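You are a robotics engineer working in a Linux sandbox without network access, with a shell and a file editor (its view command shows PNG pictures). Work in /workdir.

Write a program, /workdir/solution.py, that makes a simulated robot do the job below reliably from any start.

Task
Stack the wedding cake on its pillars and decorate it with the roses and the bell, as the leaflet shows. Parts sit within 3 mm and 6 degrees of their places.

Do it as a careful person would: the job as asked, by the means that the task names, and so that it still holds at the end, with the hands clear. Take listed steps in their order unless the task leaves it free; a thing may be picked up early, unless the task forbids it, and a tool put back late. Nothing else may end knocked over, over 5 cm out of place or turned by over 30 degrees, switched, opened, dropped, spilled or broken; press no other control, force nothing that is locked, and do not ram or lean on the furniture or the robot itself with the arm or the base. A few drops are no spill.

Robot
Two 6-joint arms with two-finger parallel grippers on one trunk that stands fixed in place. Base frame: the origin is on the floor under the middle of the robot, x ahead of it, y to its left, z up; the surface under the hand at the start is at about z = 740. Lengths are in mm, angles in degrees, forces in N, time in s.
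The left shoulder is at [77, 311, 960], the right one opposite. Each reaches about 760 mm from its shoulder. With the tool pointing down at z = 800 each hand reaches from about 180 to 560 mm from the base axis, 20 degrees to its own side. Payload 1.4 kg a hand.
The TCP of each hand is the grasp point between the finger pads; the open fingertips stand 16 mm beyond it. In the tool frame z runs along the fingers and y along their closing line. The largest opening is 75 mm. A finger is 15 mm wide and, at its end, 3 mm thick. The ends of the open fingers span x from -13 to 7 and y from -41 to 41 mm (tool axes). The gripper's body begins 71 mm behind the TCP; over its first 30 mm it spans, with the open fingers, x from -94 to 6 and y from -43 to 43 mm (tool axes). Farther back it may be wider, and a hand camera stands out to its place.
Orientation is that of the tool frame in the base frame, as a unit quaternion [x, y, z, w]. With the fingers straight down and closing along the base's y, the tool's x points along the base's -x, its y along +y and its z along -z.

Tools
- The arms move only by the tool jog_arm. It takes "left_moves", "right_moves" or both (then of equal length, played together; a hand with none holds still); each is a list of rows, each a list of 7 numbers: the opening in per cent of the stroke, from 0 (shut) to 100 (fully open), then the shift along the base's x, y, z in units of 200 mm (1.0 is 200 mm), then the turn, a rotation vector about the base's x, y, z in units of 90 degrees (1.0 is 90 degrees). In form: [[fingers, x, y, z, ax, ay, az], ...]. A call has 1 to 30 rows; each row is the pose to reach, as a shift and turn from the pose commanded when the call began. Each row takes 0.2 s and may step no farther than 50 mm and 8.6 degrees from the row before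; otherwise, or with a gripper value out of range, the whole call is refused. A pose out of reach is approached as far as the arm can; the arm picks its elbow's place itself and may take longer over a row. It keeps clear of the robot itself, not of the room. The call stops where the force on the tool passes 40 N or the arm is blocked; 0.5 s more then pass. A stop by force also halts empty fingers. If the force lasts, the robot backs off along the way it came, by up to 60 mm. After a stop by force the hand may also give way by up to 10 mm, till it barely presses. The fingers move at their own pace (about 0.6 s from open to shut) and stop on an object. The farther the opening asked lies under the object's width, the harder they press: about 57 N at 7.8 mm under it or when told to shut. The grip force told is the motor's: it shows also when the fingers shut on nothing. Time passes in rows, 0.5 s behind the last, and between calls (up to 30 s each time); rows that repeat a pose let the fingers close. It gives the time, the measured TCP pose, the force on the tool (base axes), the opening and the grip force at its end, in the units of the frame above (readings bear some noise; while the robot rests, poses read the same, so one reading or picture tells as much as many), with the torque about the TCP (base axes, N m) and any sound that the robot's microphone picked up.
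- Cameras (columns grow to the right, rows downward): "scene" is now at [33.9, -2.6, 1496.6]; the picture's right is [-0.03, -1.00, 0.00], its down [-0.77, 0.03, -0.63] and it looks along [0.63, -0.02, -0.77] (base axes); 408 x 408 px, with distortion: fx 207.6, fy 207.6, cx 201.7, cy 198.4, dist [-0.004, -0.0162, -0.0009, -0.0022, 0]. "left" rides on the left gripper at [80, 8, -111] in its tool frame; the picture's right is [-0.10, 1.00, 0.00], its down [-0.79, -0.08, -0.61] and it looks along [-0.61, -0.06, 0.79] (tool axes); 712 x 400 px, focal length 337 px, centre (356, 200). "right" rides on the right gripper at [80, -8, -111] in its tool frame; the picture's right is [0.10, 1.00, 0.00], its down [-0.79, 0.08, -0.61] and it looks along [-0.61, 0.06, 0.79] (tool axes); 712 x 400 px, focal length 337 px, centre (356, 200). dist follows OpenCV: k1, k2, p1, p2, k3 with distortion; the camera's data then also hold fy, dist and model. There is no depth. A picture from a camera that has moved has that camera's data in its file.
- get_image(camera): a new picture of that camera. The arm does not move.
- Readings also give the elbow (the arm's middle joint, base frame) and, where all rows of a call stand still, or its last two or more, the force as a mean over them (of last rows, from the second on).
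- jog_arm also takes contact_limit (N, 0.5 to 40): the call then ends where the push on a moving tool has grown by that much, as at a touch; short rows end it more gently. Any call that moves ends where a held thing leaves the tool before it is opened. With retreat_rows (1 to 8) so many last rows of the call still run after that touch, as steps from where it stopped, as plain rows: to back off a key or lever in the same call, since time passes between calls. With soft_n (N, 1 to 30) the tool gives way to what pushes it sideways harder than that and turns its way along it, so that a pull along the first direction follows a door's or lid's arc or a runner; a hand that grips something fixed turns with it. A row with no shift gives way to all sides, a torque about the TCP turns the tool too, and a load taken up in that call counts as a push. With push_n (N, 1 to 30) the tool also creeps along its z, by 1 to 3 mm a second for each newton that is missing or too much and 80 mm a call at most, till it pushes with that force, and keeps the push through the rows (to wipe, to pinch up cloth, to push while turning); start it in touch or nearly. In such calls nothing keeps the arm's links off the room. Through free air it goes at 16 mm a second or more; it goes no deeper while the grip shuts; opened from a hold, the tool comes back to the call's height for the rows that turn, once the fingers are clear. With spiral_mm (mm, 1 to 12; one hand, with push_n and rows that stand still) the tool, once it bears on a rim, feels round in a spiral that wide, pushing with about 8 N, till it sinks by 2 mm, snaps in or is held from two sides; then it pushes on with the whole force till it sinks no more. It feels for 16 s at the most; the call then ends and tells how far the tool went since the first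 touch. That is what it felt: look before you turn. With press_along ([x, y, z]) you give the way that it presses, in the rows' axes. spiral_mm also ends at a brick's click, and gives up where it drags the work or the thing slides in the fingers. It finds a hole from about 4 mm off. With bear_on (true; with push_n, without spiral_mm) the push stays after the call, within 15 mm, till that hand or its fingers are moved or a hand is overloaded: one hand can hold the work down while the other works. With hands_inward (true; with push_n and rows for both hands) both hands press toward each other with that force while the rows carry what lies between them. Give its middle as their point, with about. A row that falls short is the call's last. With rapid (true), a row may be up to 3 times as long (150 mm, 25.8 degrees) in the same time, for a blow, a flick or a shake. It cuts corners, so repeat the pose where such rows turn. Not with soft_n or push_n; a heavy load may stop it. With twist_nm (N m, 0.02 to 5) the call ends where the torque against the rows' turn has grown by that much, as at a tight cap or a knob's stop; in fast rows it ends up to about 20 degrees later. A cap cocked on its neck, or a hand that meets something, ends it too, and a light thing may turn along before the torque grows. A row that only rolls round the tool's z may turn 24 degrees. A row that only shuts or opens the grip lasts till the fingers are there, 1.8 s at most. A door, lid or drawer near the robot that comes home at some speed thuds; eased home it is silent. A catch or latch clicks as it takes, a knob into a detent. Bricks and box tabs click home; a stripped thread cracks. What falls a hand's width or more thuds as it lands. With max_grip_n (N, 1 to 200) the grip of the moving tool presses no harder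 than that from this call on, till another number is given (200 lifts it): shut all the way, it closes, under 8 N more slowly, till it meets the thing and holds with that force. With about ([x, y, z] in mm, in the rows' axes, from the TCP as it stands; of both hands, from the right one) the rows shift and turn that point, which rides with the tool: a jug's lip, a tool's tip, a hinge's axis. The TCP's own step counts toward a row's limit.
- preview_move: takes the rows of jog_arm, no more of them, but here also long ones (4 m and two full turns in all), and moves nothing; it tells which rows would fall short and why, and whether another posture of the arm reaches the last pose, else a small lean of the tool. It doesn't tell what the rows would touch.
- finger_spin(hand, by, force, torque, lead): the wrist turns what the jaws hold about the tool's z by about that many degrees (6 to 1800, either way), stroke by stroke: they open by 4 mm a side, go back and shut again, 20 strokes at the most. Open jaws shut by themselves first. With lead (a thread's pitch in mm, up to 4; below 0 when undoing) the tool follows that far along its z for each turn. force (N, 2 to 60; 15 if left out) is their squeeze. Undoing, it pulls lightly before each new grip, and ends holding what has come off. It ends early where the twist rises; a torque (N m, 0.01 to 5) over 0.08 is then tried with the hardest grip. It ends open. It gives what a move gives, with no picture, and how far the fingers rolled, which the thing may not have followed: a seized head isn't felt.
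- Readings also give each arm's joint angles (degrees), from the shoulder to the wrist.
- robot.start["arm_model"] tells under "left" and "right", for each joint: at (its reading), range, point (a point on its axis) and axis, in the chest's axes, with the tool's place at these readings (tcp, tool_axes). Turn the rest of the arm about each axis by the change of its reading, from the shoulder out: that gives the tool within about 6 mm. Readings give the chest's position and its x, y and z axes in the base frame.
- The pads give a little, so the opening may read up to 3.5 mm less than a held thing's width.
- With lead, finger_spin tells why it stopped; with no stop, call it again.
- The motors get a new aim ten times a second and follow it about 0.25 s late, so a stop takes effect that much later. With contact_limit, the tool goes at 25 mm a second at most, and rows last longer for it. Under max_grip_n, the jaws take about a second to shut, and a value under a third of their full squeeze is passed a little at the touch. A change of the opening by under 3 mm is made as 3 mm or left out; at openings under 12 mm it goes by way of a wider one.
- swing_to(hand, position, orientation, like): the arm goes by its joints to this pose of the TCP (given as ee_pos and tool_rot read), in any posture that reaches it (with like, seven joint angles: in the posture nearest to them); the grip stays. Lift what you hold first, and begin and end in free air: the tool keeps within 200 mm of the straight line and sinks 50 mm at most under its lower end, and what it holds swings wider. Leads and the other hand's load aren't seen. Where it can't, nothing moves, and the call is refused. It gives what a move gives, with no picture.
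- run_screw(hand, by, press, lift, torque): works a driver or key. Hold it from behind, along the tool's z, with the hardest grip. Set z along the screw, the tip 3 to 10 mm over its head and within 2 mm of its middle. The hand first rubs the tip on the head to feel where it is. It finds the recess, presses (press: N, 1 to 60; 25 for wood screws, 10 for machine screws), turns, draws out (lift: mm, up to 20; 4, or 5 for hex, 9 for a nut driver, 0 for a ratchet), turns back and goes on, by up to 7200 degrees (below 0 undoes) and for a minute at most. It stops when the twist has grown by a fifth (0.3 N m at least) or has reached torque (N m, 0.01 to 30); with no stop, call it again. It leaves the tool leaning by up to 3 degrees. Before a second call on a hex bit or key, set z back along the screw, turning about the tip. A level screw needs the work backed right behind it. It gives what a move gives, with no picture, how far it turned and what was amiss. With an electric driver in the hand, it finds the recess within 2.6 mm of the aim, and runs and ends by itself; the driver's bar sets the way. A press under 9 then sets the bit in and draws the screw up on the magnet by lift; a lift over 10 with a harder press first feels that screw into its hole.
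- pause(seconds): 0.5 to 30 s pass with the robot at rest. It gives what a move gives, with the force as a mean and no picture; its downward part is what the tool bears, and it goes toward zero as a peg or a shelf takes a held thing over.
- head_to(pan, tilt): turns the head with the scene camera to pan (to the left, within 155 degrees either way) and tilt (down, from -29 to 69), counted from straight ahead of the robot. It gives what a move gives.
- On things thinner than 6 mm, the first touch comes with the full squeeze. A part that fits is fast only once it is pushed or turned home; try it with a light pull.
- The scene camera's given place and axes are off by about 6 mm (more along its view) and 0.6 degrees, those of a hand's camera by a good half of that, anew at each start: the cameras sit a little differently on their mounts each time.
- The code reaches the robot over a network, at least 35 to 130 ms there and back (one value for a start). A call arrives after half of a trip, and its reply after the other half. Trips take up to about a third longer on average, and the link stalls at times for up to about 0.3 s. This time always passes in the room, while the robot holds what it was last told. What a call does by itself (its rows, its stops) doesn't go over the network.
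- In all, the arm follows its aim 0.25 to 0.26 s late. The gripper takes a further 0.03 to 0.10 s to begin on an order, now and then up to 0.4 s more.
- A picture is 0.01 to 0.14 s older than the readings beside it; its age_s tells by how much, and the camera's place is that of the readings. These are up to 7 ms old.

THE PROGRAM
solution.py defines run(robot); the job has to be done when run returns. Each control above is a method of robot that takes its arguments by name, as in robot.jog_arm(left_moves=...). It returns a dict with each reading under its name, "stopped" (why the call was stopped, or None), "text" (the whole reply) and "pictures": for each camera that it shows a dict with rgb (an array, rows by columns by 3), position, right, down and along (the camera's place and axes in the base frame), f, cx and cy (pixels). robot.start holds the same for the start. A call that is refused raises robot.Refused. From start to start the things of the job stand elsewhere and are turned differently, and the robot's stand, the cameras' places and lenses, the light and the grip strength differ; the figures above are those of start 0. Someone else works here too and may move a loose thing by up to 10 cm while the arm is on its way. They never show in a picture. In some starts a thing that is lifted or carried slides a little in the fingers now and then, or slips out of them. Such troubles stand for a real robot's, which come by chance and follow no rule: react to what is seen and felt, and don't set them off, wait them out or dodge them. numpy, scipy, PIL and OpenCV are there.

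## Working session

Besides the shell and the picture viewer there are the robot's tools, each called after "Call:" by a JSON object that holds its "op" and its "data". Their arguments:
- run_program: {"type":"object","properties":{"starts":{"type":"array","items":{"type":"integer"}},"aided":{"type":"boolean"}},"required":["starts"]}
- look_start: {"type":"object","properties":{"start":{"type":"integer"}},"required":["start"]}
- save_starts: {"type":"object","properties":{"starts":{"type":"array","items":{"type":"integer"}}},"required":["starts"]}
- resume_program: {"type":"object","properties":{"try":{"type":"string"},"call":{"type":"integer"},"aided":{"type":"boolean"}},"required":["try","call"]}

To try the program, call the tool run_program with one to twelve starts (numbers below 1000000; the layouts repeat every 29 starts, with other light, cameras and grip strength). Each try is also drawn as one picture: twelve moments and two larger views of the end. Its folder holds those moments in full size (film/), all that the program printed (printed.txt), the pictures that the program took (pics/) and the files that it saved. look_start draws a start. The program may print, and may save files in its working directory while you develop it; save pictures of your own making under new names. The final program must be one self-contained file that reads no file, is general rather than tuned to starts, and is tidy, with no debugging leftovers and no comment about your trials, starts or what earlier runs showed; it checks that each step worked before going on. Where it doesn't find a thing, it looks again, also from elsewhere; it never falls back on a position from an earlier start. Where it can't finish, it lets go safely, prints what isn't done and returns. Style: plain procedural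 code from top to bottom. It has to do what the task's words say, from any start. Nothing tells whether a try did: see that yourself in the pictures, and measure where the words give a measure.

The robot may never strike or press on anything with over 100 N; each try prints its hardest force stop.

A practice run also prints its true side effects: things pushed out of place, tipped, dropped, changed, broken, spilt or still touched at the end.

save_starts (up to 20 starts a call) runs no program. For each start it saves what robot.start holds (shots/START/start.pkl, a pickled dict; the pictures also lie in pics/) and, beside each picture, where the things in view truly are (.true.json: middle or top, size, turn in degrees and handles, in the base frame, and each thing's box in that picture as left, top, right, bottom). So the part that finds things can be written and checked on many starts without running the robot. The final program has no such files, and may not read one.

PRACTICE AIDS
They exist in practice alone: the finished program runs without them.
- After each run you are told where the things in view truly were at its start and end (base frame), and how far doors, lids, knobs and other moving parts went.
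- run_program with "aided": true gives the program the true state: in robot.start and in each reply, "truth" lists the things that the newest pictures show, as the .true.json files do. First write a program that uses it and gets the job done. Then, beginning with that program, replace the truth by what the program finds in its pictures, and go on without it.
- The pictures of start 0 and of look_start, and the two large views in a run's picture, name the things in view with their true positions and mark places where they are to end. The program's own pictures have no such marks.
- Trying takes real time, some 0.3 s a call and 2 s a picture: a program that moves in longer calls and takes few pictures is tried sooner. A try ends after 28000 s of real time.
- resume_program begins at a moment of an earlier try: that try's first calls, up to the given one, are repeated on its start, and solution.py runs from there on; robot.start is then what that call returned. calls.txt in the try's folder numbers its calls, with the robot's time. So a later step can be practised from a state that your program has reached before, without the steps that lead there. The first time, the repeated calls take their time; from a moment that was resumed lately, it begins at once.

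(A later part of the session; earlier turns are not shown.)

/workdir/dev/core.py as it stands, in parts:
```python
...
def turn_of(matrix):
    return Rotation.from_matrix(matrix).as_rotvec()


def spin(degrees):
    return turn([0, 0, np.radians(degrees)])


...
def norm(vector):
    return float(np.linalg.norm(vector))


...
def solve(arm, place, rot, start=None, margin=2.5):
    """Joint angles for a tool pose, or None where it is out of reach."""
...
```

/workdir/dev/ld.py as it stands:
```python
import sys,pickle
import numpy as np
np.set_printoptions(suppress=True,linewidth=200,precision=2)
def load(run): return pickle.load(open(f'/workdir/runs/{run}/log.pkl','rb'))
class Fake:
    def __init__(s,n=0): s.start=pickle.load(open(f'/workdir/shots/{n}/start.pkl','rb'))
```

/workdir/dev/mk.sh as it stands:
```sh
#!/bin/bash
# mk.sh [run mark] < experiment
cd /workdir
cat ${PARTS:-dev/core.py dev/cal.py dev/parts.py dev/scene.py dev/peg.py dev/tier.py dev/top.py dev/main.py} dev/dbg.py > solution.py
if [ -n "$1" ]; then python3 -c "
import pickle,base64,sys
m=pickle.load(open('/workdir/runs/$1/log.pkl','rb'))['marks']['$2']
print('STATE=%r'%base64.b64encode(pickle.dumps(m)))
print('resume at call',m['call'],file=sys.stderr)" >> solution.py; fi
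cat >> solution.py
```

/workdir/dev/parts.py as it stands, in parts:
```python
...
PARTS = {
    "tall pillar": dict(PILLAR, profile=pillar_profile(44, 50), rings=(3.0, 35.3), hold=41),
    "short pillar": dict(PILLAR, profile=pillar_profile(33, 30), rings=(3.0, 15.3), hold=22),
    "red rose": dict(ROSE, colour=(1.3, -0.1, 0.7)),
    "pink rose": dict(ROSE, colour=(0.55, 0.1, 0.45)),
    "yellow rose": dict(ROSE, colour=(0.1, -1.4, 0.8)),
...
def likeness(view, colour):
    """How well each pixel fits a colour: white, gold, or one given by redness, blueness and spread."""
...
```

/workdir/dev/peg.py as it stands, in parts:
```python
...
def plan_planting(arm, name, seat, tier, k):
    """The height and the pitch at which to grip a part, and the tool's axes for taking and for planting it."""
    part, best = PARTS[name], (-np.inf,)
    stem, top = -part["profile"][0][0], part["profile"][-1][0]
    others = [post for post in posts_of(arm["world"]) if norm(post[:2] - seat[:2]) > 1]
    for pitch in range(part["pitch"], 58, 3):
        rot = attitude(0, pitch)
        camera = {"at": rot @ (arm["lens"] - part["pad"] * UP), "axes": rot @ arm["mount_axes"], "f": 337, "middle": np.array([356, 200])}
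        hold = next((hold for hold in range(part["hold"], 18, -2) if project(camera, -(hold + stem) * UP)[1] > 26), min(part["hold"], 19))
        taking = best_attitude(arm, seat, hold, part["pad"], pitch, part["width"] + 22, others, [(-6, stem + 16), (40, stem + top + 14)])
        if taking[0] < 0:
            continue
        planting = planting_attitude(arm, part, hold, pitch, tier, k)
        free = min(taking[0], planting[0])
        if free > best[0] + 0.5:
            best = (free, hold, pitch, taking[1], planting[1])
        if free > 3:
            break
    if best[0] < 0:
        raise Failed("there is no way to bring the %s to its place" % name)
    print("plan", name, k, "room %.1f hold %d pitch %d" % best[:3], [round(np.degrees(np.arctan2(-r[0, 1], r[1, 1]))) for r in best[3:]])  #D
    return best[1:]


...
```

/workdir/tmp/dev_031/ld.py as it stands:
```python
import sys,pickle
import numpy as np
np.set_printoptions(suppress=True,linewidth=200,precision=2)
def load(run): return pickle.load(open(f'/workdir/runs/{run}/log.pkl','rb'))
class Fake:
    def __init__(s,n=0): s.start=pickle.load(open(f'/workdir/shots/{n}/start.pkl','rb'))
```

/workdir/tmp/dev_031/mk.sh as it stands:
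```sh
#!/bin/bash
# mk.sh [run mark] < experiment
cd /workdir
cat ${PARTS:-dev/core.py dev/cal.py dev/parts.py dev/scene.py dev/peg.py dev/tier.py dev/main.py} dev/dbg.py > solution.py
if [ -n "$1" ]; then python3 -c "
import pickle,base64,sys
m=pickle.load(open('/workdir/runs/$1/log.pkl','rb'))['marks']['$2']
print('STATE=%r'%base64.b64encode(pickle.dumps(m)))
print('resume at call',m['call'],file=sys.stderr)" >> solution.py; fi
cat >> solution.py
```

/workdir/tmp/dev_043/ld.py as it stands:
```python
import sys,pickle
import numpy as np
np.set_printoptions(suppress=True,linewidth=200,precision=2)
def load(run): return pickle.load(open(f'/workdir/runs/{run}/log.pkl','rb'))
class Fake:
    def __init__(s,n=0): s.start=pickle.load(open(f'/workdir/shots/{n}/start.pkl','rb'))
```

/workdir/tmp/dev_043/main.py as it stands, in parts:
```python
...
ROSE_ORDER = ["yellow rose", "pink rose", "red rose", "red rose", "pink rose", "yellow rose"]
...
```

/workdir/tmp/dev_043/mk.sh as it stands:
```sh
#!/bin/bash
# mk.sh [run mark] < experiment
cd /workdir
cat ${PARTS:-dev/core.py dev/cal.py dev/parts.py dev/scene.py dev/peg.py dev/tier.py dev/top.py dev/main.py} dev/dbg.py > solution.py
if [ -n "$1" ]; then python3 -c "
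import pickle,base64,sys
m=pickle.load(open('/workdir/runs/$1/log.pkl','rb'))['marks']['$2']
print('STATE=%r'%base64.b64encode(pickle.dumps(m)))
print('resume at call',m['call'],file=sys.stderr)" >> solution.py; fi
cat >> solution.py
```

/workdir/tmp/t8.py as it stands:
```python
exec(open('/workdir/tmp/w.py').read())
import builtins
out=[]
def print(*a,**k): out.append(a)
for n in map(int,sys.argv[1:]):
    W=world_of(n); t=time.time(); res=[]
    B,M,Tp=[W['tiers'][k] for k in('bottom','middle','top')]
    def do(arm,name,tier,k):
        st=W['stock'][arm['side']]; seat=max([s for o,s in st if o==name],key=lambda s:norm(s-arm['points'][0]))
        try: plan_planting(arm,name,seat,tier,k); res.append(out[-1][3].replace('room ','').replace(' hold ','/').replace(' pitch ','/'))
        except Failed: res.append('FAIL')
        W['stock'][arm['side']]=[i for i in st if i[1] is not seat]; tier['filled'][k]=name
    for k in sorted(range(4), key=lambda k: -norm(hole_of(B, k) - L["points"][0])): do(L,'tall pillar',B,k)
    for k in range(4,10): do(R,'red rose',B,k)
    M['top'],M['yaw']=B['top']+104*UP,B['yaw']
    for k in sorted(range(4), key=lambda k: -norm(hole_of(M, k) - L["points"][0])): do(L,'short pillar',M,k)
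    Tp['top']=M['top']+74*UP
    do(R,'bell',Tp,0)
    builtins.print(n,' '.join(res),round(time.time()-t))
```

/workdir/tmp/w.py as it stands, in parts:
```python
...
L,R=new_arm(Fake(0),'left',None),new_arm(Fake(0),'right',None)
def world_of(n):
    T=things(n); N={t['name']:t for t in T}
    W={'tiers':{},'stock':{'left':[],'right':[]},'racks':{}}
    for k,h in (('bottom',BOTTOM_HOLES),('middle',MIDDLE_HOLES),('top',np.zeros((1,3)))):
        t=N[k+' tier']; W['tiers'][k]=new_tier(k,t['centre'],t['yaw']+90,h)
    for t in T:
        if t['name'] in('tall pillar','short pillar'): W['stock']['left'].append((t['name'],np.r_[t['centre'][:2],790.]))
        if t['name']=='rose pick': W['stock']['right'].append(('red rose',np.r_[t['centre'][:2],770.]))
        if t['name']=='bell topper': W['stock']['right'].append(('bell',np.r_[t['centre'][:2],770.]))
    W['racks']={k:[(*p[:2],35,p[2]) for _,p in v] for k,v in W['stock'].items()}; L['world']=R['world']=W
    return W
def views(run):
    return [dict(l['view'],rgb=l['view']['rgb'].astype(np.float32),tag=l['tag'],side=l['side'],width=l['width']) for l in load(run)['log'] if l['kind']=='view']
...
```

```bash
cd /workdir; python3 - <<'E'
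s=open('tmp/w.py').read()
s=s.replace("        if t['name']=='rose pick': W['stock']['right'].append(('red rose',np.r_[t['centre'][:2],770.]))\n","        if t['name']=='bell topper': W['stock']['right']+=[(nm,np.r_[t['centre'][:2],770.]+spin(t['yaw']+90)@[a,b,0]) for nm,(a,b) in zip(np.random.RandomState(n).permutation(ROSE_ORDER),[(a,b) for a in (0,60) for b in (60,120,180)])]\n")
open('tmp/w.py','w').write(s)
s=open('tmp/t8.py').read()
s=s.replace("do(R,'red rose',B,k)","do(R,ROSE_ORDER[k-4],B,k)")
open('tmp/t8.py','w').write(s)
E
(python3 tmp/t8.py 0 1 2 3 4 5 6 7 8 9 > tmp/a.txt & python3 tmp/t8.py 10 11 12 13 14 15 16 17 18 19 > tmp/b.txt; wait); cat tmp/a.txt tmp/b.txt
```

```text
0 7.8/41/27 8.0/41/24 8.0/41/21 8.0/41/21 4.1/17/12 3.1/17/42 4.3/17/6 3.7/17/6 2.5/17/6 4.5/17/6 6.1/22/27 6.0/22/24 6.0/22/24 4.7/22/18 8.0/19/33 34
1 7.7/41/27 8.0/41/24 8.0/41/24 8.0/41/24 3.8/17/15 2.7/17/6 4.3/17/6 3.6/17/6 3.5/17/12 4.5/17/6 6.3/22/33 6.1/22/27 6.1/22/27 5.4/22/21 8.0/19/33 42
2 7.6/37/36 7.6/41/33 7.6/41/30 7.8/41/27 4.3/17/6 3.0/17/6 4.1/17/6 3.7/17/6 4.0/17/6 4.5/17/6 6.2/22/30 6.0/22/24 6.0/22/24 5.6/22/21 8.0/19/33 33
3 8.0/41/27 8.0/41/21 8.0/41/18 8.0/41/12 3.7/17/6 3.2/17/6 4.1/17/12 3.9/17/6 3.5/17/15 4.5/17/6 6.2/22/30 6.1/22/27 6.1/22/27 5.4/22/21 8.0/19/33 31
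4 7.8/33/39 8.0/41/33 8.0/41/27 8.0/41/21 3.6/17/21 2.9/17/39 4.1/17/6 3.6/17/6 4.0/17/6 4.5/17/6 7.0/22/42 6.7/22/39 6.5/22/36 6.2/22/30 8.0/19/33 46
5 4.3/31/42 4.1/37/36 7.6/41/33 8.0/41/27 4.5/17/6 2.9/17/6 4.5/17/6 4.1/17/6 3.2/17/6 4.5/17/6 6.2/22/30 5.9/22/24 6.0/22/24 4.2/22/18 8.0/19/33 31
6 4.0/25/48 6.3/33/39 7.8/41/33 8.0/41/27 3.3/17/6 2.9/17/6 4.1/17/6 3.7/17/6 3.6/17/6 4.3/17/6 6.5/22/36 6.0/22/27 6.0/22/24 4.7/22/18 8.0/19/33 34
7 8.0/41/27 8.0/41/21 8.0/41/21 8.0/41/15 3.1/17/6 3.4/17/6 4.3/17/6 3.8/17/6 3.7/17/15 4.5/17/6 6.3/22/33 6.1/22/27 6.1/22/27 5.2/22/21 8.0/19/33 28
8 7.8/41/30 8.0/41/27 8.0/41/24 8.0/41/15 4.1/17/12 2.7/17/6 4.3/17/6 3.9/17/6 3.5/17/6 4.5/17/6 6.5/22/36 6.3/22/33 6.3/22/33 6.1/22/27 8.0/19/33 36
9 8.0/41/24 8.0/41/21 8.0/41/18 8.0/41/9 3.5/17/6 2.9/17/6 4.1/17/6 3.7/17/6 3.5/17/6 4.3/17/6 6.2/22/30 6.1/22/27 6.0/22/24 5.6/22/21 8.0/19/33 28
10 8.0/41/33 8.0/41/27 8.0/41/27 8.0/41/18 3.8/17/18 2.9/17/9 3.9/17/15 3.7/17/6 3.4/17/9 4.5/17/6 6.7/22/39 6.3/22/33 6.3/22/33 6.1/22/27 8.0/19/33 45
11 7.6/37/36 7.6/41/30 7.6/41/30 8.0/41/18 3.8/17/18 2.7/17/6 4.3/17/6 3.7/17/6 3.3/17/9 4.5/17/6 6.9/22/42 6.5/22/36 6.5/22/36 6.2/22/30 8.0/19/33 46
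12 7.6/41/30 8.0/41/24 7.8/41/24 8.0/41/21 4.3/17/9 2.9/17/6 4.5/17/6 4.1/17/6 3.6/17/18 4.5/17/6 6.5/22/36 6.3/22/33 6.2/22/30 6.0/22/24 8.0/19/33 41
13 7.6/37/36 8.0/41/30 7.7/41/27 8.0/41/18 3.8/17/21 2.9/17/33 4.3/17/6 3.9/17/6 3.6/17/6 4.5/17/6 6.6/22/39 6.5/22/36 6.3/22/33 6.2/22/30 8.0/19/33 46
14 7.4/41/33 7.6/41/27 7.7/41/27 8.0/41/18 3.8/17/18 2.9/17/33 3.9/17/15 3.9/17/6 3.8/17/6 4.5/17/6 6.7/22/39 6.3/22/33 6.3/22/33 6.1/22/27 8.0/19/33 41
15 7.8/41/33 8.0/41/27 8.0/41/24 8.0/41/18 3.1/17/6 2.9/17/6 4.5/17/6 4.1/17/6 3.6/17/18 4.5/17/6 6.5/22/36 6.3/22/33 6.3/22/33 6.1/22/27 8.0/19/33 37
16 7.6/41/33 7.4/41/30 7.6/41/27 8.0/41/24 3.9/17/15 2.7/17/6 4.3/17/6 3.9/17/6 3.7/17/6 4.5/17/6 6.7/22/39 6.5/22/36 6.3/22/33 6.2/22/30 8.0/19/33 43
17 7.4/37/36 7.6/41/33 7.4/41/30 7.3/41/30 3.6/17/21 2.7/17/33 4.1/17/6 3.7/17/6 4.0/17/6 4.5/17/6 7.0/22/42 6.7/22/39 6.5/22/36 6.1/22/30 8.0/19/33 46
18 3.2/25/48 3.9/33/39 7.8/41/33 8.0/41/30 4.5/17/6 2.7/17/6 4.3/17/6 3.9/17/6 3.4/17/6 4.5/17/6 6.3/22/33 6.1/22/27 6.0/22/27 5.8/22/21 8.0/19/33 35
19 8.0/41/27 8.0/41/21 8.0/41/18 8.0/41/15 4.5/17/6 3.5/17/6 4.1/17/6 3.5/17/6 3.7/17/12 4.5/17/6 6.2/22/30 6.1/22/27 6.1/22/27 5.7/22/21 8.0/19/33 26
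```

```bash
cd /workdir; sed -i 's/        if free > 3:/        if free > 2.5:/' dev/peg.py; dev/mk.sh < /dev/null; python3 -m pyflakes solution.py 2>/dev/null | head; python3 -c "import ast;ast.parse(open('solution.py').read())"
```

```text
(no output)
```

Call:
{"op": "run_program", "data": {"starts": [1,3,9,10]}}

```text
start 1: the program ran to its end; ended at 931 s after 497 calls; force stops 0; side effects: none; picture: runs/044_start1/film.png
truly, at the start (base frame, mm): bottom tier middle [429.0, -33.0, 778.0], turned -94.0 degrees; middle tier middle [351.0, 221.0, 773.0], turned -116.0 degrees; top tier middle [338.0, -293.0, 768.0], turned -72.0 degrees; bell topper middle [502.0, -408.0, 778.0], turned -75.0 degrees; tall pillar middle [618.0, 303.0, 793.0], turned -98.0 degrees; short pillar middle [564.0, 310.0, 788.0], turned -98.0 degrees; tall pillar middle [611.0, 251.0, 793.0], turned -98.0 degrees; short pillar middle [557.0, 259.0, 788.0], turned -98.0 degrees; tall pillar middle [604.0, 200.0, 793.0], turned -98.0 degrees; short pillar middle [551.0, 207.0, 788.0], turned -98.0 degrees; tall pillar middle [597.0, 148.0, 793.0], turned -98.0 degrees; short pillar middle [544.0, 156.0, 788.0], turned -98.0 degrees; rose pick middle [528.0, -277.0, 770.0], turned -75.0 degrees; rose pick middle [486.0, -350.0, 770.0], turned -75.0 degrees; rose pick middle [455.0, -234.0, 770.0], turned -75.0 degrees; rose pick middle [544.0, -335.0, 770.0], turned -75.0 degrees
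truly, at the end (base frame, mm): bottom tier middle [429.0, -33.0, 778.0], turned -93.0 degrees; middle tier middle [429.0, -33.0, 888.0], turned -95.0 degrees; top tier middle [429.0, -32.0, 967.0], turned -95.0 degrees; bell topper middle [429.0, -32.0, 1003.0], turned -25.0 degrees; tall pillar middle [459.0, -67.0, 820.0], turned -128.0 degrees; short pillar middle [448.0, -55.0, 919.0], turned -141.0 degrees; tall pillar middle [399.0, 2.0, 820.0], turned -138.0 degrees; short pillar middle [409.0, -10.0, 919.0], turned -135.0 degrees; tall pillar middle [395.0, -62.0, 820.0], turned -138.0 degrees; short pillar middle [406.0, -52.0, 919.0], turned -132.0 degrees; short pillar middle [453.0, -13.0, 919.0], turned -119.0 degrees; rose pick middle [420.0, 47.0, 817.0], turned -33.0 degrees; rose pick middle [373.0, -89.0, 817.0], turned -23.0 degrees; rose pick middle [351.0, -50.0, 817.0], turned -78.0 degrees; rose pick middle [354.0, -6.0, 817.0], turned -39.0 degrees; rose pick middle [379.0, 30.0, 817.0], turned -147.0 degrees
 (0.72, array([ 0.31, -1.94])) holes [0, 2] [456.24 -12.05 920.37] 17.6
  start [ 0.51 -0.17 -0.71] touch [ -0.     0.04 -14.68]
  rest [-0.3  -1.13 -0.48]
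  check 0.32 [ 0. -0.  0.] False
plan short pillar 2 room 5.0 hold 22 pitch 27 [-11, -45]
  stand 0.71 [554.53 207.28 789.12]
  stand 0.73 [554.44 207.3  789.12]
  took 17.8 [10.17 -0.   18.16]
  held 0.45 [10.05  0.36 18.  ] [-27.2   -0.16 -50.43] (0.95, array([ 0.56, -2.56])) holes [2, 3] [410.68 -50.53 921.  ] 17.8
  held 0.43 [ 9.38  0.4  19.17] [-26.19  -0.05 -50.96] (0.76, array([-0.06, -1.69])) holes [2] [410.6  -50.16 920.99] 17.8
  start [-0.66  0.31 -1.57] touch [ -0.18   0.15 -12.81]
  rest [0.02 0.49 0.18]
  check 0.39 [ 0. -0.  0.] False
plan short pillar 3 room 5.0 hold 22 pitch 24 [-5, -41]
  stand 0.83 [561.64 259.02 789.12]
  stand 0.74 [561.47 258.27 789.12]
  took 17.8 [ 6.1  -0.   18.04]
  held 0.39 [ 5.9   0.49 17.9 ] [-24.1   -0.69 -51.98] (0.97, array([-0.69, -2.31])) holes [3] [414.4   -8.05 921.  ] 17.8
  held 0.39 [ 5.33  0.32 18.85] [-23.16  -0.82 -52.4 ] (0.74, array([-0.19, -2.56])) holes [3] [413.32  -9.05 921.  ] 17.8
  start [-0.16 -0.18  1.07] touch [ -0.02   1.03 -15.47]
  rest [ 0.02 -0.14 -1.  ]
  check 0.42 [0.83 0.86 0.  ] False
MARK shorts 440
find top [0] [ 344.59 -295.3   796.  ] 0.0
find top [0] [ 344.32 -295.26  796.  ] 0.0
top up 40 55.4 0.58 [ 0.34  1.64 -1.22] 17.7 [0.94 0.22]
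  rings 0.081 [ 2.5   0.1   0.51 -0.29]
  top 0.49 [-0.09 -0.1   0.91] -0.3 rel [-25.07 -89.14  31.62] 55.4
  rings 0.083 [-0.8  -0.32  0.   -0.1 ]
  top 0.51 [-0.04  0.33  0.55] 0.5 rel [ 1.41 -0.13 19.74] 55.4
  left [-0.09 -0.19  1.71] [-1.1  -0.76 -2.09] 17
  rings 0.081 [ 1.14  0.34 -1.47  0.32]
  top 0.52 [0.37 0.32 0.  ] -0.1 rel [0.6  0.64 3.78] 55.4
hole [0] [-0.46 -0.03 73.98]
MARK top 466
plan bell 0 room 8.0 hold 19 pitch 33 [-14, 36]
  stand 0.49 [ 503.94 -411.13  771.66]
  stand 0.48 [ 503.24 -410.96  771.66]
  took 21.4 [ 8.8 -0.  25.8]
  held 0.25 [ 9.78 -2.21 26.09] [-31.4    0.52 -47.93] (0.46, array([4.31, 8.31])) holes [0] [435.77 -31.98 994.03] 21.4
  held 0.25 [10.15 -2.68 26.2 ] [-31.47   0.61 -47.88] (0.83, array([ 3.94, -0.19])) holes [0] [435.2  -32.45 994.  ] 21.4
  start [-0.35 -0.69  1.09] touch [ 1.86 -0.24  2.5 ]
  held 0.28 [ 8.78 -1.04 30.84] [-32.17  -0.76 -47.41] (0.87, array([ 2.94, -1.31])) holes [0] [435.76 -31.6  994.04] 21.4
  start [-0.17 -0.05 -0.22] touch [ -1.33  -0.43 -13.95]
  rest [-0.24  0.45 -1.7 ]
  check 0.43 [ 0.62 -0.23  0.  ] False

start 3: the program ran to its end; ended at 622 s after 317 calls; force stops 0; side effects: none; picture: runs/044_start3/film.png
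truly, at the start (base frame, mm): bottom tier middle [409.0, -49.0, 778.0], turned -83.0 degrees; middle tier middle [334.0, 208.0, 773.0], turned -83.0 degrees; top tier middle [331.0, -278.0, 768.0], turned -78.0 degrees; bell topper middle [463.0, -401.0, 778.0], turned -110.0 degrees; tall pillar middle [559.0, 290.0, 793.0], turned -97.0 degrees; short pillar middle [506.0, 296.0, 788.0], turned -97.0 degrees; tall pillar middle [552.0, 238.0, 793.0], turned -97.0 degrees; short pillar middle [499.0, 245.0, 788.0], turned -97.0 degrees; tall pillar middle [546.0, 186.0, 793.0], turned -97.0 degrees; short pillar middle [492.0, 193.0, 788.0], turned -97.0 degrees; tall pillar middle [539.0, 135.0, 793.0], turned -97.0 degrees; short pillar middle [486.0, 142.0, 788.0], turned -97.0 degrees; rose pick middle [484.0, -345.0, 770.0], turned -110.0 degrees; rose pick middle [540.0, -365.0, 770.0], turned -110.0 degrees; rose pick middle [505.0, -288.0, 770.0], turned -110.0 degrees; rose rack middle [522.0, -327.0, 755.0], turned -110.0 degrees
truly, at the end (base frame, mm): bottom tier middle [409.0, -49.0, 778.0], turned -83.0 degrees; middle tier middle [340.0, 209.0, 773.0], turned -82.0 degrees; top tier middle [331.0, -278.0, 768.0], turned -78.0 degrees; bell topper middle [463.0, -401.0, 778.0], turned -110.0 degrees; tall pillar middle [381.0, -85.0, 820.0], turned -157.0 degrees; short pillar middle [506.0, 296.0, 788.0], turned -97.0 degrees; tall pillar middle [374.0, -20.0, 820.0], turned -128.0 degrees; short pillar middle [499.0, 245.0, 788.0], turned -97.0 degrees; tall pillar middle [437.0, -13.0, 820.0], turned -124.0 degrees; short pillar middle [492.0, 193.0, 788.0], turned -97.0 degrees; tall pillar middle [445.0, -78.0, 820.0], turned -125.0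 degrees; short pillar middle [486.0, 142.0, 788.0], turned -97.0 degrees; rose pick middle [385.0, 27.0, 817.0], turned -61.0 degrees; rose pick middle [363.0, -115.0, 817.0], turned -48.0 degrees; rose pick middle [335.0, -81.0, 817.0], turned -103.0 degrees; rose pick middle [330.0, -36.0, 817.0], turned -58.0 degrees
99, array([-0.06, -0.69])) holes [7] [328.23 -83.56 817.18] 25.9
  held 0.37 [ 0.27 -0.23 15.83] [ -7.97   0.42 -56.74] (0.98, array([ 0.19, -1.56])) holes [7, 8, 9] [327.59 -83.8  817.03] 25.9
  start [0.09 0.75 1.01] touch [ -2.86  -0.59 -13.84]
  rest [-0.31 -0.44 -1.83]
  check 0.91 [0.72 0.1  0.  ] False
plan pink rose 8 room 2.5 hold 17 pitch 6 [-7, 56]
  stand 0.72 [ 470.84 -351.3   768.84]
  stand 0.69 [ 470.76 -351.49  768.84]
  took 25.2 [ 0.96 -0.   18.66]
  held 0.62 [ 1.57 -0.16 18.82] [ -6.41   0.14 -56.94] (0.99, array([ 0.19, -0.44])) holes [8] [ 355.35 -119.28  817.19] 25.2
  held 0.41 [ 1.56 -0.25 18.81] [ -6.47   0.22 -56.93] (0.98, array([0.44, 0.44])) holes [8, 9] [ 355.44 -119.73  816.8 ] 25.2
  start [-0.11 -0.04  0.18] touch [ -0.73   2.08 -14.26]
  rest [ 0.12  0.59 -0.71]
  check 0.65 [-0.75  1.71  0.  ] False
plan yellow rose 9 room 2.5 hold 17 pitch 6 [1, 26]
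  stand 0.70 [ 492.13 -295.28  768.84]
  stand 0.65 [ 491.89 -295.25  768.84]
  took 25.6 [-1.03 -0.   17.48]
  held 0.32 [-0.39 -0.22 17.69] [ -6.38  -0.15 -56.94] (0.88, array([-0.06, -0.44])) holes [9] [ 396.51 -134.03  816.8 ] 25.6
  held 0.36 [-0.36 -0.02 17.61] [ -6.96   0.17 -56.88] (0.99, array([-0.56, -0.44])) holes [9] [ 395.56 -134.01  816.78] 25.6
  start [ 0.89 -0.02  1.16] touch [ -1.61   0.5  -14.44]
  rest [-0.41 -0.83 -0.12]
  check 0.69 [1.59 1.   0.  ] False
MARK roses 297
find middle [0, 1, 2, 3] [328.46 205.43 806.25] 6.2
find middle [0, 1, 2, 3] [328.45 205.89 806.2 ] 6.2
find middle [0, 1, 2, 3] [327.78 207.15 806.87] 6.1
find middle [0, 1, 2, 3] [328.02 207.25 806.66] 6.1
cradle (np.float64(7.0), array([-86.,  70.]), np.float64(0.04560634572574429), np.float64(10.0))
hover True [array([-0.23,  0.23, -0.09]), array([ 0.54, -0.34,  1.55])] [array([328.23, 206.12, 806.11]), array([328.57, 206.91, 808.21])]
  bear [-1.9 -0.2 -1.5] [-0.1  0.3 -0.5] gap 8.3 lag [2, 4]
  bear [ 0.3 -0.4  1.6] [ 0.6 -0.3  0.1] gap 8.2 lag [4, 4]
  bear [ 1.5 -0.7  1.7] [ 1.1 -0.3 -0.1] gap 2.1 lag [4, 4]
  bear [ 0.8 -0.3  2. ] [0.1 0.1 0.7] gap -0.3 lag [24, 46]
  bear [2.6 0.2 2. ] [-0.1 -0.2  0.7] gap -1.1 lag [25, 64]
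STOP stopped in row 8 (right hand): the arm was blocked (hand on something outside); the commanded pose is now the measured one
Stopped, as the hands were stopped: stopped in row 8 (right hand): the arm was blocked (hand on something outside); the commanded pose is now the measured one. Not done: middle tier, short pillars, top tier, bell.
MARK stopped 317

start 9: the program ran to its end; ended at 391 s after 212 calls; force stops 0; side effects: wc rose3 is still touched; picture: runs/044_start9/film.png
truly, at the start (base frame, mm): bottom tier middle [393.0, -56.0, 778.0], turned -100.0 degrees; middle tier middle [347.0, 203.0, 773.0], turned -85.0 degrees; top tier middle [353.0, -261.0, 768.0], turned -86.0 degrees; bell topper middle [501.0, -448.0, 778.0], turned -86.0 degrees; tall pillar middle [536.0, 306.0, 793.0], turned -75.0 degrees; short pillar middle [484.0, 292.0, 788.0], turned -75.0 degrees; tall pillar middle [550.0, 256.0, 793.0], turned -75.0 degrees; short pillar middle [498.0, 242.0, 788.0], turned -75.0 degrees; tall pillar middle [563.0, 206.0, 793.0], turned -75.0 degrees; short pillar middle [511.0, 192.0, 788.0], turned -75.0 degrees; tall pillar middle [577.0, 156.0, 793.0], turned -75.0 degrees; short pillar middle [525.0, 142.0, 788.0], turned -75.0 degrees; rose pick middle [552.0, -324.0, 770.0], turned -86.0 degrees; rose pick middle [497.0, -388.0, 770.0], turned -86.0 degrees; rose pick middle [487.0, -269.0, 770.0], turned -86.0 degrees; rose pick middle [557.0, -384.0, 770.0], turned -86.0 degrees
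truly, at the end (base frame, mm): bottom tier middle [393.0, -56.0, 778.0], turned -100.0 degrees; middle tier middle [347.0, 203.0, 773.0], turned -85.0 degrees; top tier middle [353.0, -261.0, 768.0], turned -86.0 degrees; bell topper middle [501.0, -448.0, 778.0], turned -85.0 degrees; tall pillar middle [366.0, -19.0, 820.0], turned -119.0 degrees; short pillar middle [484.0, 292.0, 788.0], turned -75.0 degrees; tall pillar middle [355.0, -82.0, 820.0], turned -124.0 degrees; short pillar middle [498.0, 242.0, 788.0], turned -75.0 degrees; tall pillar middle [430.0, -29.0, 820.0], turned -107.0 degrees; short pillar middle [511.0, 192.0, 788.0], turned -75.0 degrees; tall pillar middle [420.0, -94.0, 820.0], turned -108.0 degrees; short pillar middle [525.0, 142.0, 788.0], turned -75.0 degrees; rose pick middle [393.0, 24.0, 817.0], turned -50.0 degrees; rose pick middle [497.0, -388.0, 770.0], turned -85.0 degrees; rose pick middle [487.0, -269.0, 770.0], turned -85.0 degrees; rose pick middle [557.0, -384.0, 771.0], turned -85.0 degrees
61 [537.76 315.95 786.15]
  stand 0.62 [537.78 315.28 786.15]
  took 17.1 [ 5.41 -0.   36.95]
  held 0.41 [ 1.66  0.06 35.18] [-10.21  -0.1  -56.38] (0.92, array([-0.31, -0.56])) holes [3, 4, 5, 6, 7, 8] [376.3  -14.56 816.29] 16.5
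  held 0.41 [ 1.55  0.14 35.32] [-10.03  -0.25 -56.41] (0.73, array([-1.06,  1.44])) holes [3, 4, 5, 6, 7, 8] [376.51 -14.71 815.7 ] 16.5
  start [-0.07 -0.1   0.21] touch [ -0.69  -0.51 -14.23]
  rest [-0.33  0.39 -0.41]
  check 0.24 [0.68 0.03 0.  ] False
MARK tall 137
  stock red rose 0.79 [ 497. -270.  770.]
  stock pink rose 0.68 [ 510. -388.  770.]
  stock yellow rose 0.66 [ 504. -329.  770.]
  stock pink rose 0.65 [ 556. -265.  770.]
  stock red rose 0.64 [ 567. -383.  770.]
  stock yellow rose 0.54 [ 561. -323.  770.]
  stock bell 0.45 [ 518. -450.  770.]
plan yellow rose 4 room 3.4 hold 17 pitch 12 [-3, 32]
  stand 0.71 [ 558.6  -321.25  770.67]
  stand 0.70 [ 558.31 -320.69  770.67]
  took 25.8 [ 2.73  0.   18.3 ]
  held 0.43 [ 1.98  0.19 18.1 ] [-11.15   0.88 -56.2 ] (0.78, array([-1.44,  3.19])) holes [4, 5, 6] [401.61  25.91 815.91] 25.8
  held 0.41 [ 1.29 -0.26 17.78] [-10.99   1.54 -56.21] (0.98, array([-0.31,  0.19])) holes [4, 5] [399.84  27.55 815.46] 25.8
  start [ 0.36 -1.93 -1.04] touch [3.05 2.25 2.48]
  held 0.53 [-0.65 -1.26 21.01] [-11.21   3.91 -56.06] (0.96, array([-1.69, -0.44])) holes [4, 5] [399.56  27.84 815.38] 25.8
  start [-0.45  0.18 -0.17] touch [ -1.42  -0.1  -13.7 ]
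  rest [-0.68  0.35 -0.95]
  check 0.73 [0.57 0.51 0.  ] False
plan pink rose 5 room 2.4 hold 17 pitch 6 [4, 71]
  stand 0.80 [ 554.31 -261.67  770.67]
  stand 0.80 [ 553.87 -260.96  770.67]
  took 26.1 [ 0.92  0.   16.96]
  held 0.43 [ 0.42 -0.34 17.01] [ -3.79   0.84 -57.17] (0.89, array([-1.44,  2.31])) holes [5, 6, 7] [358.78  14.34 816.58] 26.1
  held 0.39 [ 0.74 -0.27 17.2 ] [ -3.64   1.64 -57.16] (0.98, array([-0.31,  0.44])) holes [5, 6] [358.19  14.71 816.37] 26.1
  start [-0.02 -1.24 -1.46] touch [ 0.48 -0.83 -0.03]
  held 0.38 [-2.41 -0.68 17.72] [ -2.49   2.34 -57.2 ] (0.99, array([-0.56,  0.56])) holes [5, 6] [357.46  15.42 816.42] 26.1
  start [-0.54 -0.49  0.45] touch [ -1.18  -0.59 -13.58]
  rest [-0.1   0.39 -0.17]
  check 0.72 [0.68 0.1  0.  ] False
plan red rose 6 room 3.4 hold 17 pitch 6 [-81, 22]
  stand 0.78 [ 568.6  -377.32  770.67]
  stand 0.74 [ 569.68 -377.69  770.67]
Stopped, as the right arm cannot reach [ 571. -376.  824.]. Not done: roses, middle tier, short pillars, top tier, bell.
MARK stopped 212

start 10: the program ran to its end; ended at 433 s after 231 calls; force stops 0; side effects: none; picture: runs/044_start10/film.png
truly, at the start (base frame, mm): bottom tier middle [463.0, -36.0, 778.0], turned -88.0 degrees; middle tier middle [338.0, 216.0, 773.0], turned -103.0 degrees; top tier middle [387.0, -247.0, 768.0], turned -92.0 degrees; bell topper middle [538.0, -451.0, 778.0], turned -78.0 degrees; tall pillar middle [534.0, 310.0, 793.0], turned -60.0 degrees; short pillar middle [488.0, 283.0, 788.0], turned -60.0 degrees; tall pillar middle [560.0, 265.0, 793.0], turned -60.0 degrees; short pillar middle [514.0, 238.0, 788.0], turned -60.0 degrees; tall pillar middle [586.0, 220.0, 793.0], turned -60.0 degrees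; short pillar middle [540.0, 193.0, 788.0], turned -60.0 degrees; tall pillar middle [613.0, 176.0, 793.0], turned -60.0 degrees; short pillar middle [566.0, 148.0, 788.0], turned -60.0 degrees; rose pick middle [573.0, -322.0, 770.0], turned -78.0 degrees; rose pick middle [526.0, -393.0, 770.0], turned -78.0 degrees; rose pick middle [502.0, -275.0, 770.0], turned -78.0 degrees; rose pick middle [585.0, -381.0, 770.0], turned -78.0 degrees
truly, at the end (base frame, mm): bottom tier middle [463.0, -36.0, 778.0], turned -88.0 degrees; middle tier middle [338.0, 216.0, 773.0], turned -103.0 degrees; top tier middle [387.0, -247.0, 768.0], turned -92.0 degrees; bell topper middle [538.0, -452.0, 778.0], turned -78.0 degrees; tall pillar middle [430.0, -5.0, 820.0], turned -106.0 degrees; short pillar middle [488.0, 283.0, 788.0], turned -60.0 degrees; tall pillar middle [432.0, -70.0, 820.0], turned -103.0 degrees; short pillar middle [514.0, 238.0, 788.0], turned -60.0 degrees; tall pillar middle [495.0, -2.0, 820.0], turned -86.0 degrees; short pillar middle [540.0, 193.0, 788.0], turned -60.0 degrees; tall pillar middle [497.0, -67.0, 820.0], turned -85.0 degrees; short pillar middle [566.0, 148.0, 788.0], turned -60.0 degrees; rose pick middle [572.0, -322.0, 770.0], turned -78.0 degrees; rose pick middle [525.0, -393.0, 770.0], turned -78.0 degrees; rose pick middle [501.0, -275.0, 770.0], turned -78.0 degrees; rose pick middle [584.0, -381.0, 770.0], turned -78.0 degrees
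room 8.0 hold 41 pitch 15 [2, -40]
  stand 0.71 [519.38 319.27 788.93]
  stand 0.71 [519.36 319.01 788.93]
  took 17.4 [ 8.37 -0.   38.4 ]
  held 0.35 [ 6.91 -0.1  38.3 ] [-15.1    0.73 -55.27] (0.94, array([ 0.19, -1.56])) holes [3, 4, 5, 6, 7, 8] [418.99   1.19 816.69] 17.4
  held 0.36 [ 6.57 -0.12 39.14] [-15.2    0.72 -55.24] (0.92, array([ 0.19, -0.81])) holes [3, 4, 6, 7, 8] [419.75   1.43 816.43] 17.4
  start [ 0.65 -0.8   3.17] touch [  0.22  -0.12 -14.36]
  rest [-0.55  0.66 -1.73]
  check 0.25 [ 0.55 -0.56  0.  ] False
MARK tall 158
  stock pink rose 0.77 [ 549. -263.  770.]
  stock pink rose 0.70 [ 517. -392.  770.]
  stock red rose 0.66 [ 490. -275.  770.]
  stock red rose 0.66 [ 575. -379.  770.]
  stock bell 0.56 [ 530. -452.  770.]
  stock yellow rose 0.36 [ 504. -333.  770.]
plan yellow rose 4 room 2.4 hold 17 pitch 18 [-4, 43]
  stand 0.41 [ 499.4  -330.49  771.33]
  stand 0.41 [ 498.77 -330.08  771.33]
  took 25.5 [ 2.26  0.   17.54]
  held 0.39 [ 2.91 -0.13 17.79] [-17.75   0.53 -54.48] (0.52, array([ 8.31, -6.31])) holes [4, 5] [435.8   49.48 817.28] 25.5
  held 0.39 [ 2.49 -0.33 17.82] [-16.61   1.27 -54.83] (0.94, array([-0.69,  2.06])) holes [4, 5] [434.62  49.22 817.31] 25.5
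  start [ 0.09 -0.23  1.06] touch [4.15 1.09 2.3 ]
  held 0.48 [ 1.33 -0.15 21.5 ] [-17.94   1.74 -54.39] (0.96, array([-0.31, -1.56])) holes [4, 5] [434.64  49.83 817.55] 25.5
  start [-0.27 -0.05  1.17] touch [ -1.41  -0.5  -11.  ]
  rest [0.3  0.36 2.39]
  check 0.47 [-0.13  1.02  0.  ] False
plan pink rose 5 room 2.3 hold 17 pitch 9 [4, 80]
  stand 0.66 [ 545.9  -259.45  771.33]
  stand 0.70 [ 544.82 -259.32  771.33]
  took 26.0 [-0.53 -0.   17.51]
  held 0.48 [-0.11 -0.27 17.71] [ -8.7    0.68 -56.63] (0.65, array([-0.31,  0.31])) holes [5, 6, 7] [397.19  29.24 817.43] 26.0
  held 0.38 [-0.54 -0.4  17.6 ] [ -8.     1.44 -56.72] (0.95, array([-0.44,  0.31])) holes [5, 6] [396.61  28.8  817.24] 26.0
  start [-1.57 -0.96 -1.21] touch [ 0.78 -0.88  2.72]
  held 0.52 [-2.54 -0.46 20.75] [ -7.73   2.06 -56.74] (0.97, array([-0.44,  0.44])) holes [5, 6] [396.39  29.2  817.09] 25.8
  start [ 1.12  0.62 -0.13] touch [ -0.51   0.47 -11.45]
  rest [-0.15 -0.33 -6.49]
  check 0.59 [-1.19  0.84  0.  ] False
plan red rose 6 room 3.2 hold 17 pitch 6 [-93, 43]
  stand 0.54 [ 574.57 -370.57  771.33]
  stand 0.45 [ 581.05 -375.22  771.33]
Stopped, as the right arm cannot reach [ 581. -365.  812.]. Not done: roses, middle tier, short pillars, top tier, bell.
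MARK stopped 231
```

View /workdir/runs/044_start1/film.png

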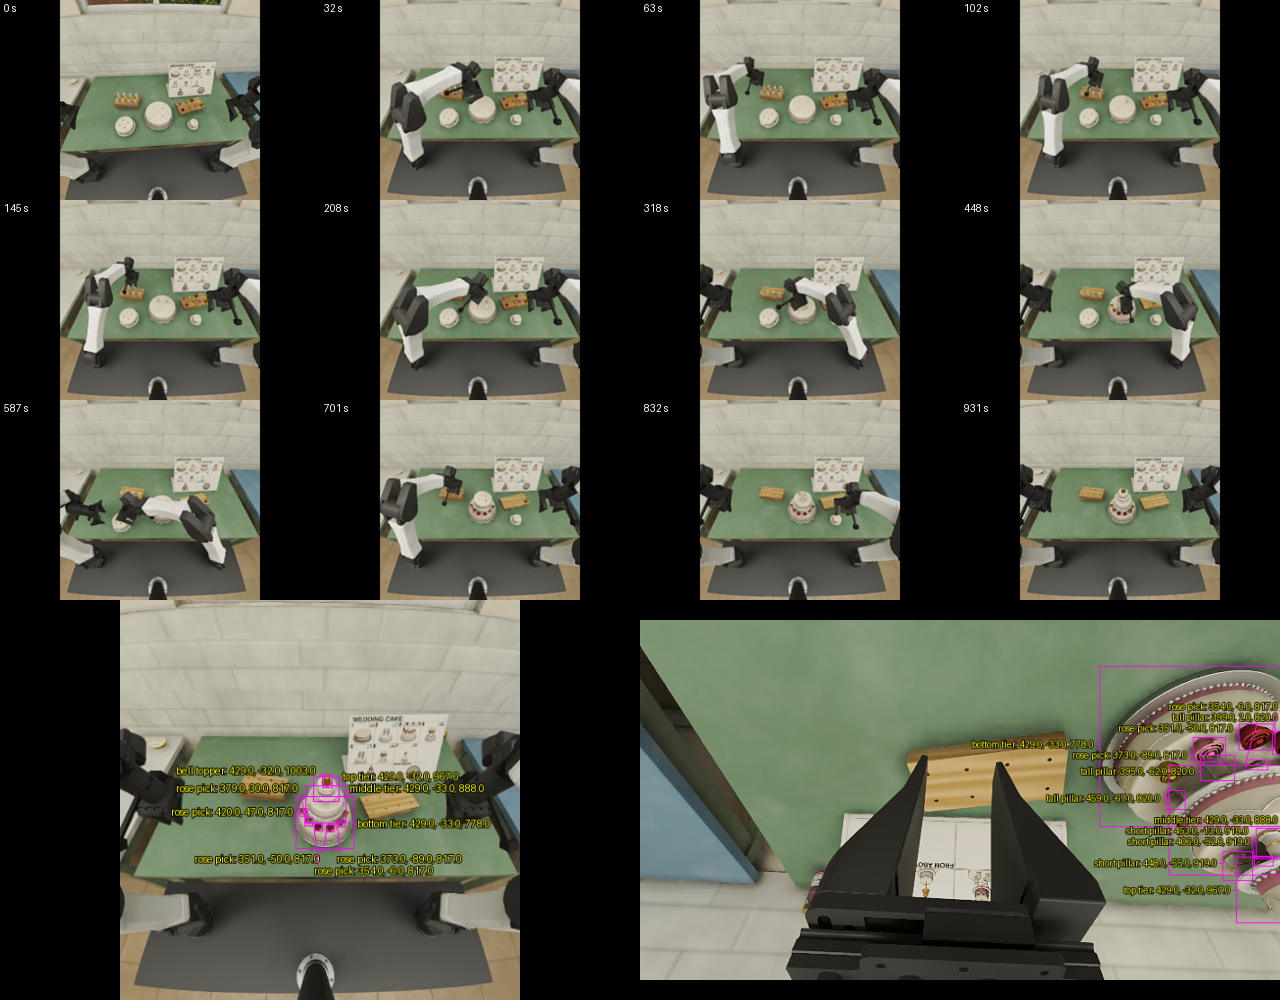

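```bash
cd /workdir; cat > tmp/t9.py <<'E'
exec(open('/workdir/tmp/w.py').read())
print(np.degrees(R['range']).T)
for run,n in (('044_start9',3),('044_start10',3),('044_start3',8)):
    for l in [l for l in load(run)['log'] if l['kind']=='play'][-n-1:-1]:
        print(run,l['call'],l['side'],np.degrees(l['q']).round(),l['read'][0].round(),(l['aim'][0]-l['read'][0]).round(),np.degrees(turn_of(l['aim'][1]@l['read'][1].T)).round(1),l['force'])
for run in ('044_start1',):
    print(run); 
import subprocess
print(subprocess.run("grep -A22 '^cradle' runs/044_start1/printed.txt; tail -4 runs/044_start3/calls.txt | cut -c1-600",shell=True,capture_output=True,text=True).stdout)
E
python3 tmp/t9.py
```

```text
[[-148.  -88.    2.  -88.    2. -118.]
 [ 173.  118.  175.   88.  178.  118.]]
044_start9 208 right [-12.  68.  36.  77.  94.  71.] [ 554. -371.  817.] [ 0. -1.  1.] [ 0.3 -0.2  0.2] [-11.1   3.1  -1.4]
044_start9 210 right [-12.  71.  35.  74.  94.  70.] [ 559. -379.  794.] [-1.  0. -1.] [0.1 0.2 0.2] [-14.9   3.4   1. ]
044_start9 211 right [-12.  71.  34.  75.  94.  70.] [ 559. -379.  793.] [-1.  0.  0.] [ 0.2 -0.   0. ] [-1.5 -1.   0. ]
044_start10 226 right [-6. 68. 24. 76. 99. 85.] [ 615. -336.  864.] [-28.   0.  -6.] [ 0.4  7.2 -0.4] [-6.6  1.4 -2.9]
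044_start10 227 right [-7. 68. 32. 77. 99. 84.] [ 583. -346.  829.] [ 1. -1.  1.] [-0.2  0.  -0.1] [10.5 -0.4  1.1]
044_start10 229 right [-9. 72. 29. 76. 99. 82.] [ 587. -365.  815.] [ 4. -1.  8.] [-0.  -0.9  0. ] [-8.1  2.2 -2.5]
044_start3 313 left [ -13.   26.  135.   25.   48. -105.] [333. 282. 759.] [-1. -3. -1.] [-1.1 -0.3 -0.1] [2.  2.4 1.3]
044_start3 313 right [ 60.  43. 107. -14.  83.  -6.] [302. 148. 770.] [ 0.  4. -2.] [ 0.3 -0.3 -0. ] [-1.2 -3.3  2. ]
044_start3 314 left [ -13.   27.  135.   26.   47. -105.] [330. 279. 759.] [-13. -20.   4.] [-5.5  2.6 -0.2] [0.8 5.5 2.2]
044_start3 314 right [ 60.  43. 107. -15.  82.  -6.] [303. 152. 772.] [ 6. 34. 31.] [ 8.1 -3.2  1.6] [-1.3 -7.2  0.6]
044_start3 315 left [ -13.   27.  135.   25.   46. -105.] [332. 278. 759.] [ -9. -22.   9.] [-6.2  1.6 -0.3] [-0.2  4.7 -0.5]
044_start3 315 right [ 60.  43. 107. -15.  83.  -6.] [306. 154. 773.] [10. 42. 47.] [10.7 -4.7  2. ] [-2.1 -7.1 -1.3]
044_start3 316 left [ -14.   24.  134.   28.   48. -105.] [335. 284. 771.] [-10. -26.  13.] [-7.8  2.1 -0.3] [-0.9  0.9 -0.3]
044_start3 316 right [ 60.  41. 107. -12.  83.  -6.] [305. 147. 781.] [11. 48. 56.] [12.2 -5.1  2.3] [-0.8  0.   0.4]
044_start1
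cradle (np.float64(7.5), array([-78.,  82.]), np.float64(24.097590649250577), np.float64(10.0))
hover True [array([-1.29, -0.12, -0.35]), array([0.99, 0.95, 1.26])] [array([323.58, 268.54, 804.97]), array([320.89, 268.87, 808.04])]
  bear [-1.8 -0.2 -0.8] [-0.6 -0.  -0.8] gap 8.9 lag [3, 4]
  bear [0.3 0.5 1. ] [ 0.3 -0.   0. ] gap 9.4 lag [4, 5]
  bear [1.3 1.4 0.8] [0.3 0.1 0.1] gap 2.9 lag [6, 4]
  bear [-0.5  0.6  0.8] [-0.1  0.2  0.2] gap 0.3 lag [26, 44]
  bear [0.4 0.9 1. ] [-0.3  0.  -0. ] gap -0.2 lag [27, 64]
  bear [2.  1.7 1.4] [-0.4 -0.3 -0.6] gap -0.4 lag [27, 63]
  bear [0.4 0.4 0.5] [-0.2 -0.1  0.3] gap -0.7 lag [26, 54]
  bear [ 1.6 -3.1  2.2] [1.  0.  0.4] gap -1.5 lag [50, 30]
  rings 0.078 [-0.81 -2.17 -1.93  0.36]
  rings 0.096 [-4.22  1.82 -3.42 -0.23]
  bear [-1.4  0.4 -1.6] [-0.3 -0.3  1.2] gap 0.9 lag [50, 35]
  bear [-0.4  0.4 -0.4] [-0.7 -0.3  0.5] gap 0.8 lag [50, 31]
  bear [-0.7  0.2 -0.2] [ 0.   0.2 -0.1] gap 0.1 lag [50, 31]
  bear [0.5 0.2 1.2] [ 0.2  0.1 -0.1] gap 0.0 lag [50, 31]
  bear [ 1.2 -0.5  3.1] [ 0.5  0.1 -0.2] gap 0.0 lag [48, 32]
  bear [ 0.7 -1.   1.6] [ 0.5  0.3 -0.3] gap -0.2 lag [34, 28]
  bear [ 1.4 -0.3  0.4] [ 0.5 -0.  -0.3] gap 1.1 lag [2, 4]
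  bear [-0.3  0.3 -2.3] [-0.2  0.1 -1. ] gap 11.6 lag [4, 2]
  bear [ 0.1  0.  -1.9] [ 0.7  0.5 -0.9] gap 12.8 lag [5, 4]
MARK middle 346
plan short pillar 1 room 5.3 hold 22 pitch 33 [1, -42]
314 616.5 s jog_arm
315 618.7 s jog_arm
316 621.4 s jog_arm
317 622.2 s jog_arm
```

```bash
cd /workdir; cat > tmp/t10.py <<'E'
exec(open('/workdir/tmp/w.py').read())
import glob,os
for d in sorted(glob.glob('runs/03[2-9]*')+glob.glob('runs/04*')):
    run=os.path.basename(d)
    try: log=[l for l in load(run)['log'] if l['kind']=='play']
    except Exception: continue
    best=None; prev={}
    for l in log:
        arm=L if l['side']=='left' else R
        lag=norm(l['aim'][0]-l['read'][0])
        if lag>35 or l['stop']:
            q=solve(arm,*l['aim'],l['q'],margin=-9)
            if q is None: continue
            row=(run,l['call'],l['side'],round(lag),round(np.degrees(norm(turn_of(l['aim'][1]@l['read'][1].T))),1),np.degrees(q-l['q']).round(1),(l['stop'] or '')[:40])
            if l['stop']:
                if 'block' in l['stop'] and l['side'] in l['stop']: print('  prev',prev.get(l['side'])); print('  STOP',row)
            elif best is None or lag>best[3]: best=row
            prev[l['side']]=row
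    if best: print('max ok',best)
E
python3 tmp/t10.py
```

```text
  prev None
  STOP ('033_start0', 292, 'right', 96, np.float64(17.9), array([  1. ,  -1.7,  -3. , -12.7,  -3.1,  -0.1]), 'stopped in row 10 (right hand): the arm ')
  prev ('034_start0', 308, 'right', 80, np.float64(14.7), array([  0.6,  -1.8,  -2.4, -10.1,  -2.8,  -0.1]), '')
  STOP ('034_start0', 309, 'right', 92, np.float64(17.5), array([  0.8,  -1.9,  -2.3, -12.7,  -3.6,   0.1]), 'stopped in row 3 (right hand): the arm w')
max ok ('034_start0', 308, 'right', 80, np.float64(14.7), array([  0.6,  -1.8,  -2.4, -10.1,  -2.8,  -0.1]), '')
max ok ('036_start0', 297, 'right', 71, np.float64(12.8), array([ 0.5, -1.8, -2. , -8.8, -1.7, -0.1]), '')
max ok ('037_start0', 324, 'right', 43, np.float64(9.4), array([ 1.1, -0.9, -1.7, -5. , -4.4, -0.4]), '')
max ok ('038_start2', 340, 'right', 63, np.float64(11.0), array([ 0.7, -1.9, -1.6, -7.1, -2.1,  0.1]), '')
max ok ('044_start1', 328, 'right', 64, np.float64(11.4), array([ 0.9, -1.5, -2.1, -7.4, -2.3,  0.1]), '')
  prev ('044_start3', 315, 'right', 64, np.float64(11.8), array([ 0.8, -1.5, -1.7, -8.4, -1.7,  0.2]), '')
  STOP ('044_start3', 316, 'right', 75, np.float64(13.4), array([ 0.9, -2. , -2.1, -9.1, -2.1,  0.4]), 'stopped in row 8 (right hand): the arm w')
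max ok ('044_start3', 315, 'right', 64, np.float64(11.8), array([ 0.8, -1.5, -1.7, -8.4, -1.7,  0.2]), '')
```

```bash
cd /workdir; cat > tmp/t11.py <<'E'
exec(open('/workdir/tmp/w.py').read())
ims=[]
for run in ('044_start10','044_start9','044_start3','044_start1'):
    V=views(run); i=[i for i,v in enumerate(V) if v['tag']=='take_stock' and v['side']=='right'][0]
    v=dict(V[i-1]); v['rgb']=np.maximum(v['rgb'],V[i]['rgb']); print(run,v['white'])
    logs=np.log(cv2.GaussianBlur(v['rgb']/v['white'],(0,0),.7)+8)
    row=[v['rgb'][...,::-1],np.dstack([likeness(v,PARTS['yellow rose']['colour'])*255]*3),np.dstack([np.clip(-(logs[...,2]-logs[...,1])*150,0,255)]*3),np.dstack([np.clip(80+(logs[...,0]-logs[...,1])*300,0,255)]*3)]
    ims.append(np.hstack([a[::-1,::-1][200:400,150:560].astype(np.uint8) for a in row]))
cv2.imwrite('tmp/m.png',np.vstack(ims))
E
python3 tmp/t11.py
```

```text
044_start10 [1.04 1.   0.93]
044_start9 [1.01 1.   0.95]
044_start3 [1.03 1.   0.95]
044_start1 [1.05 1.   0.89]
```

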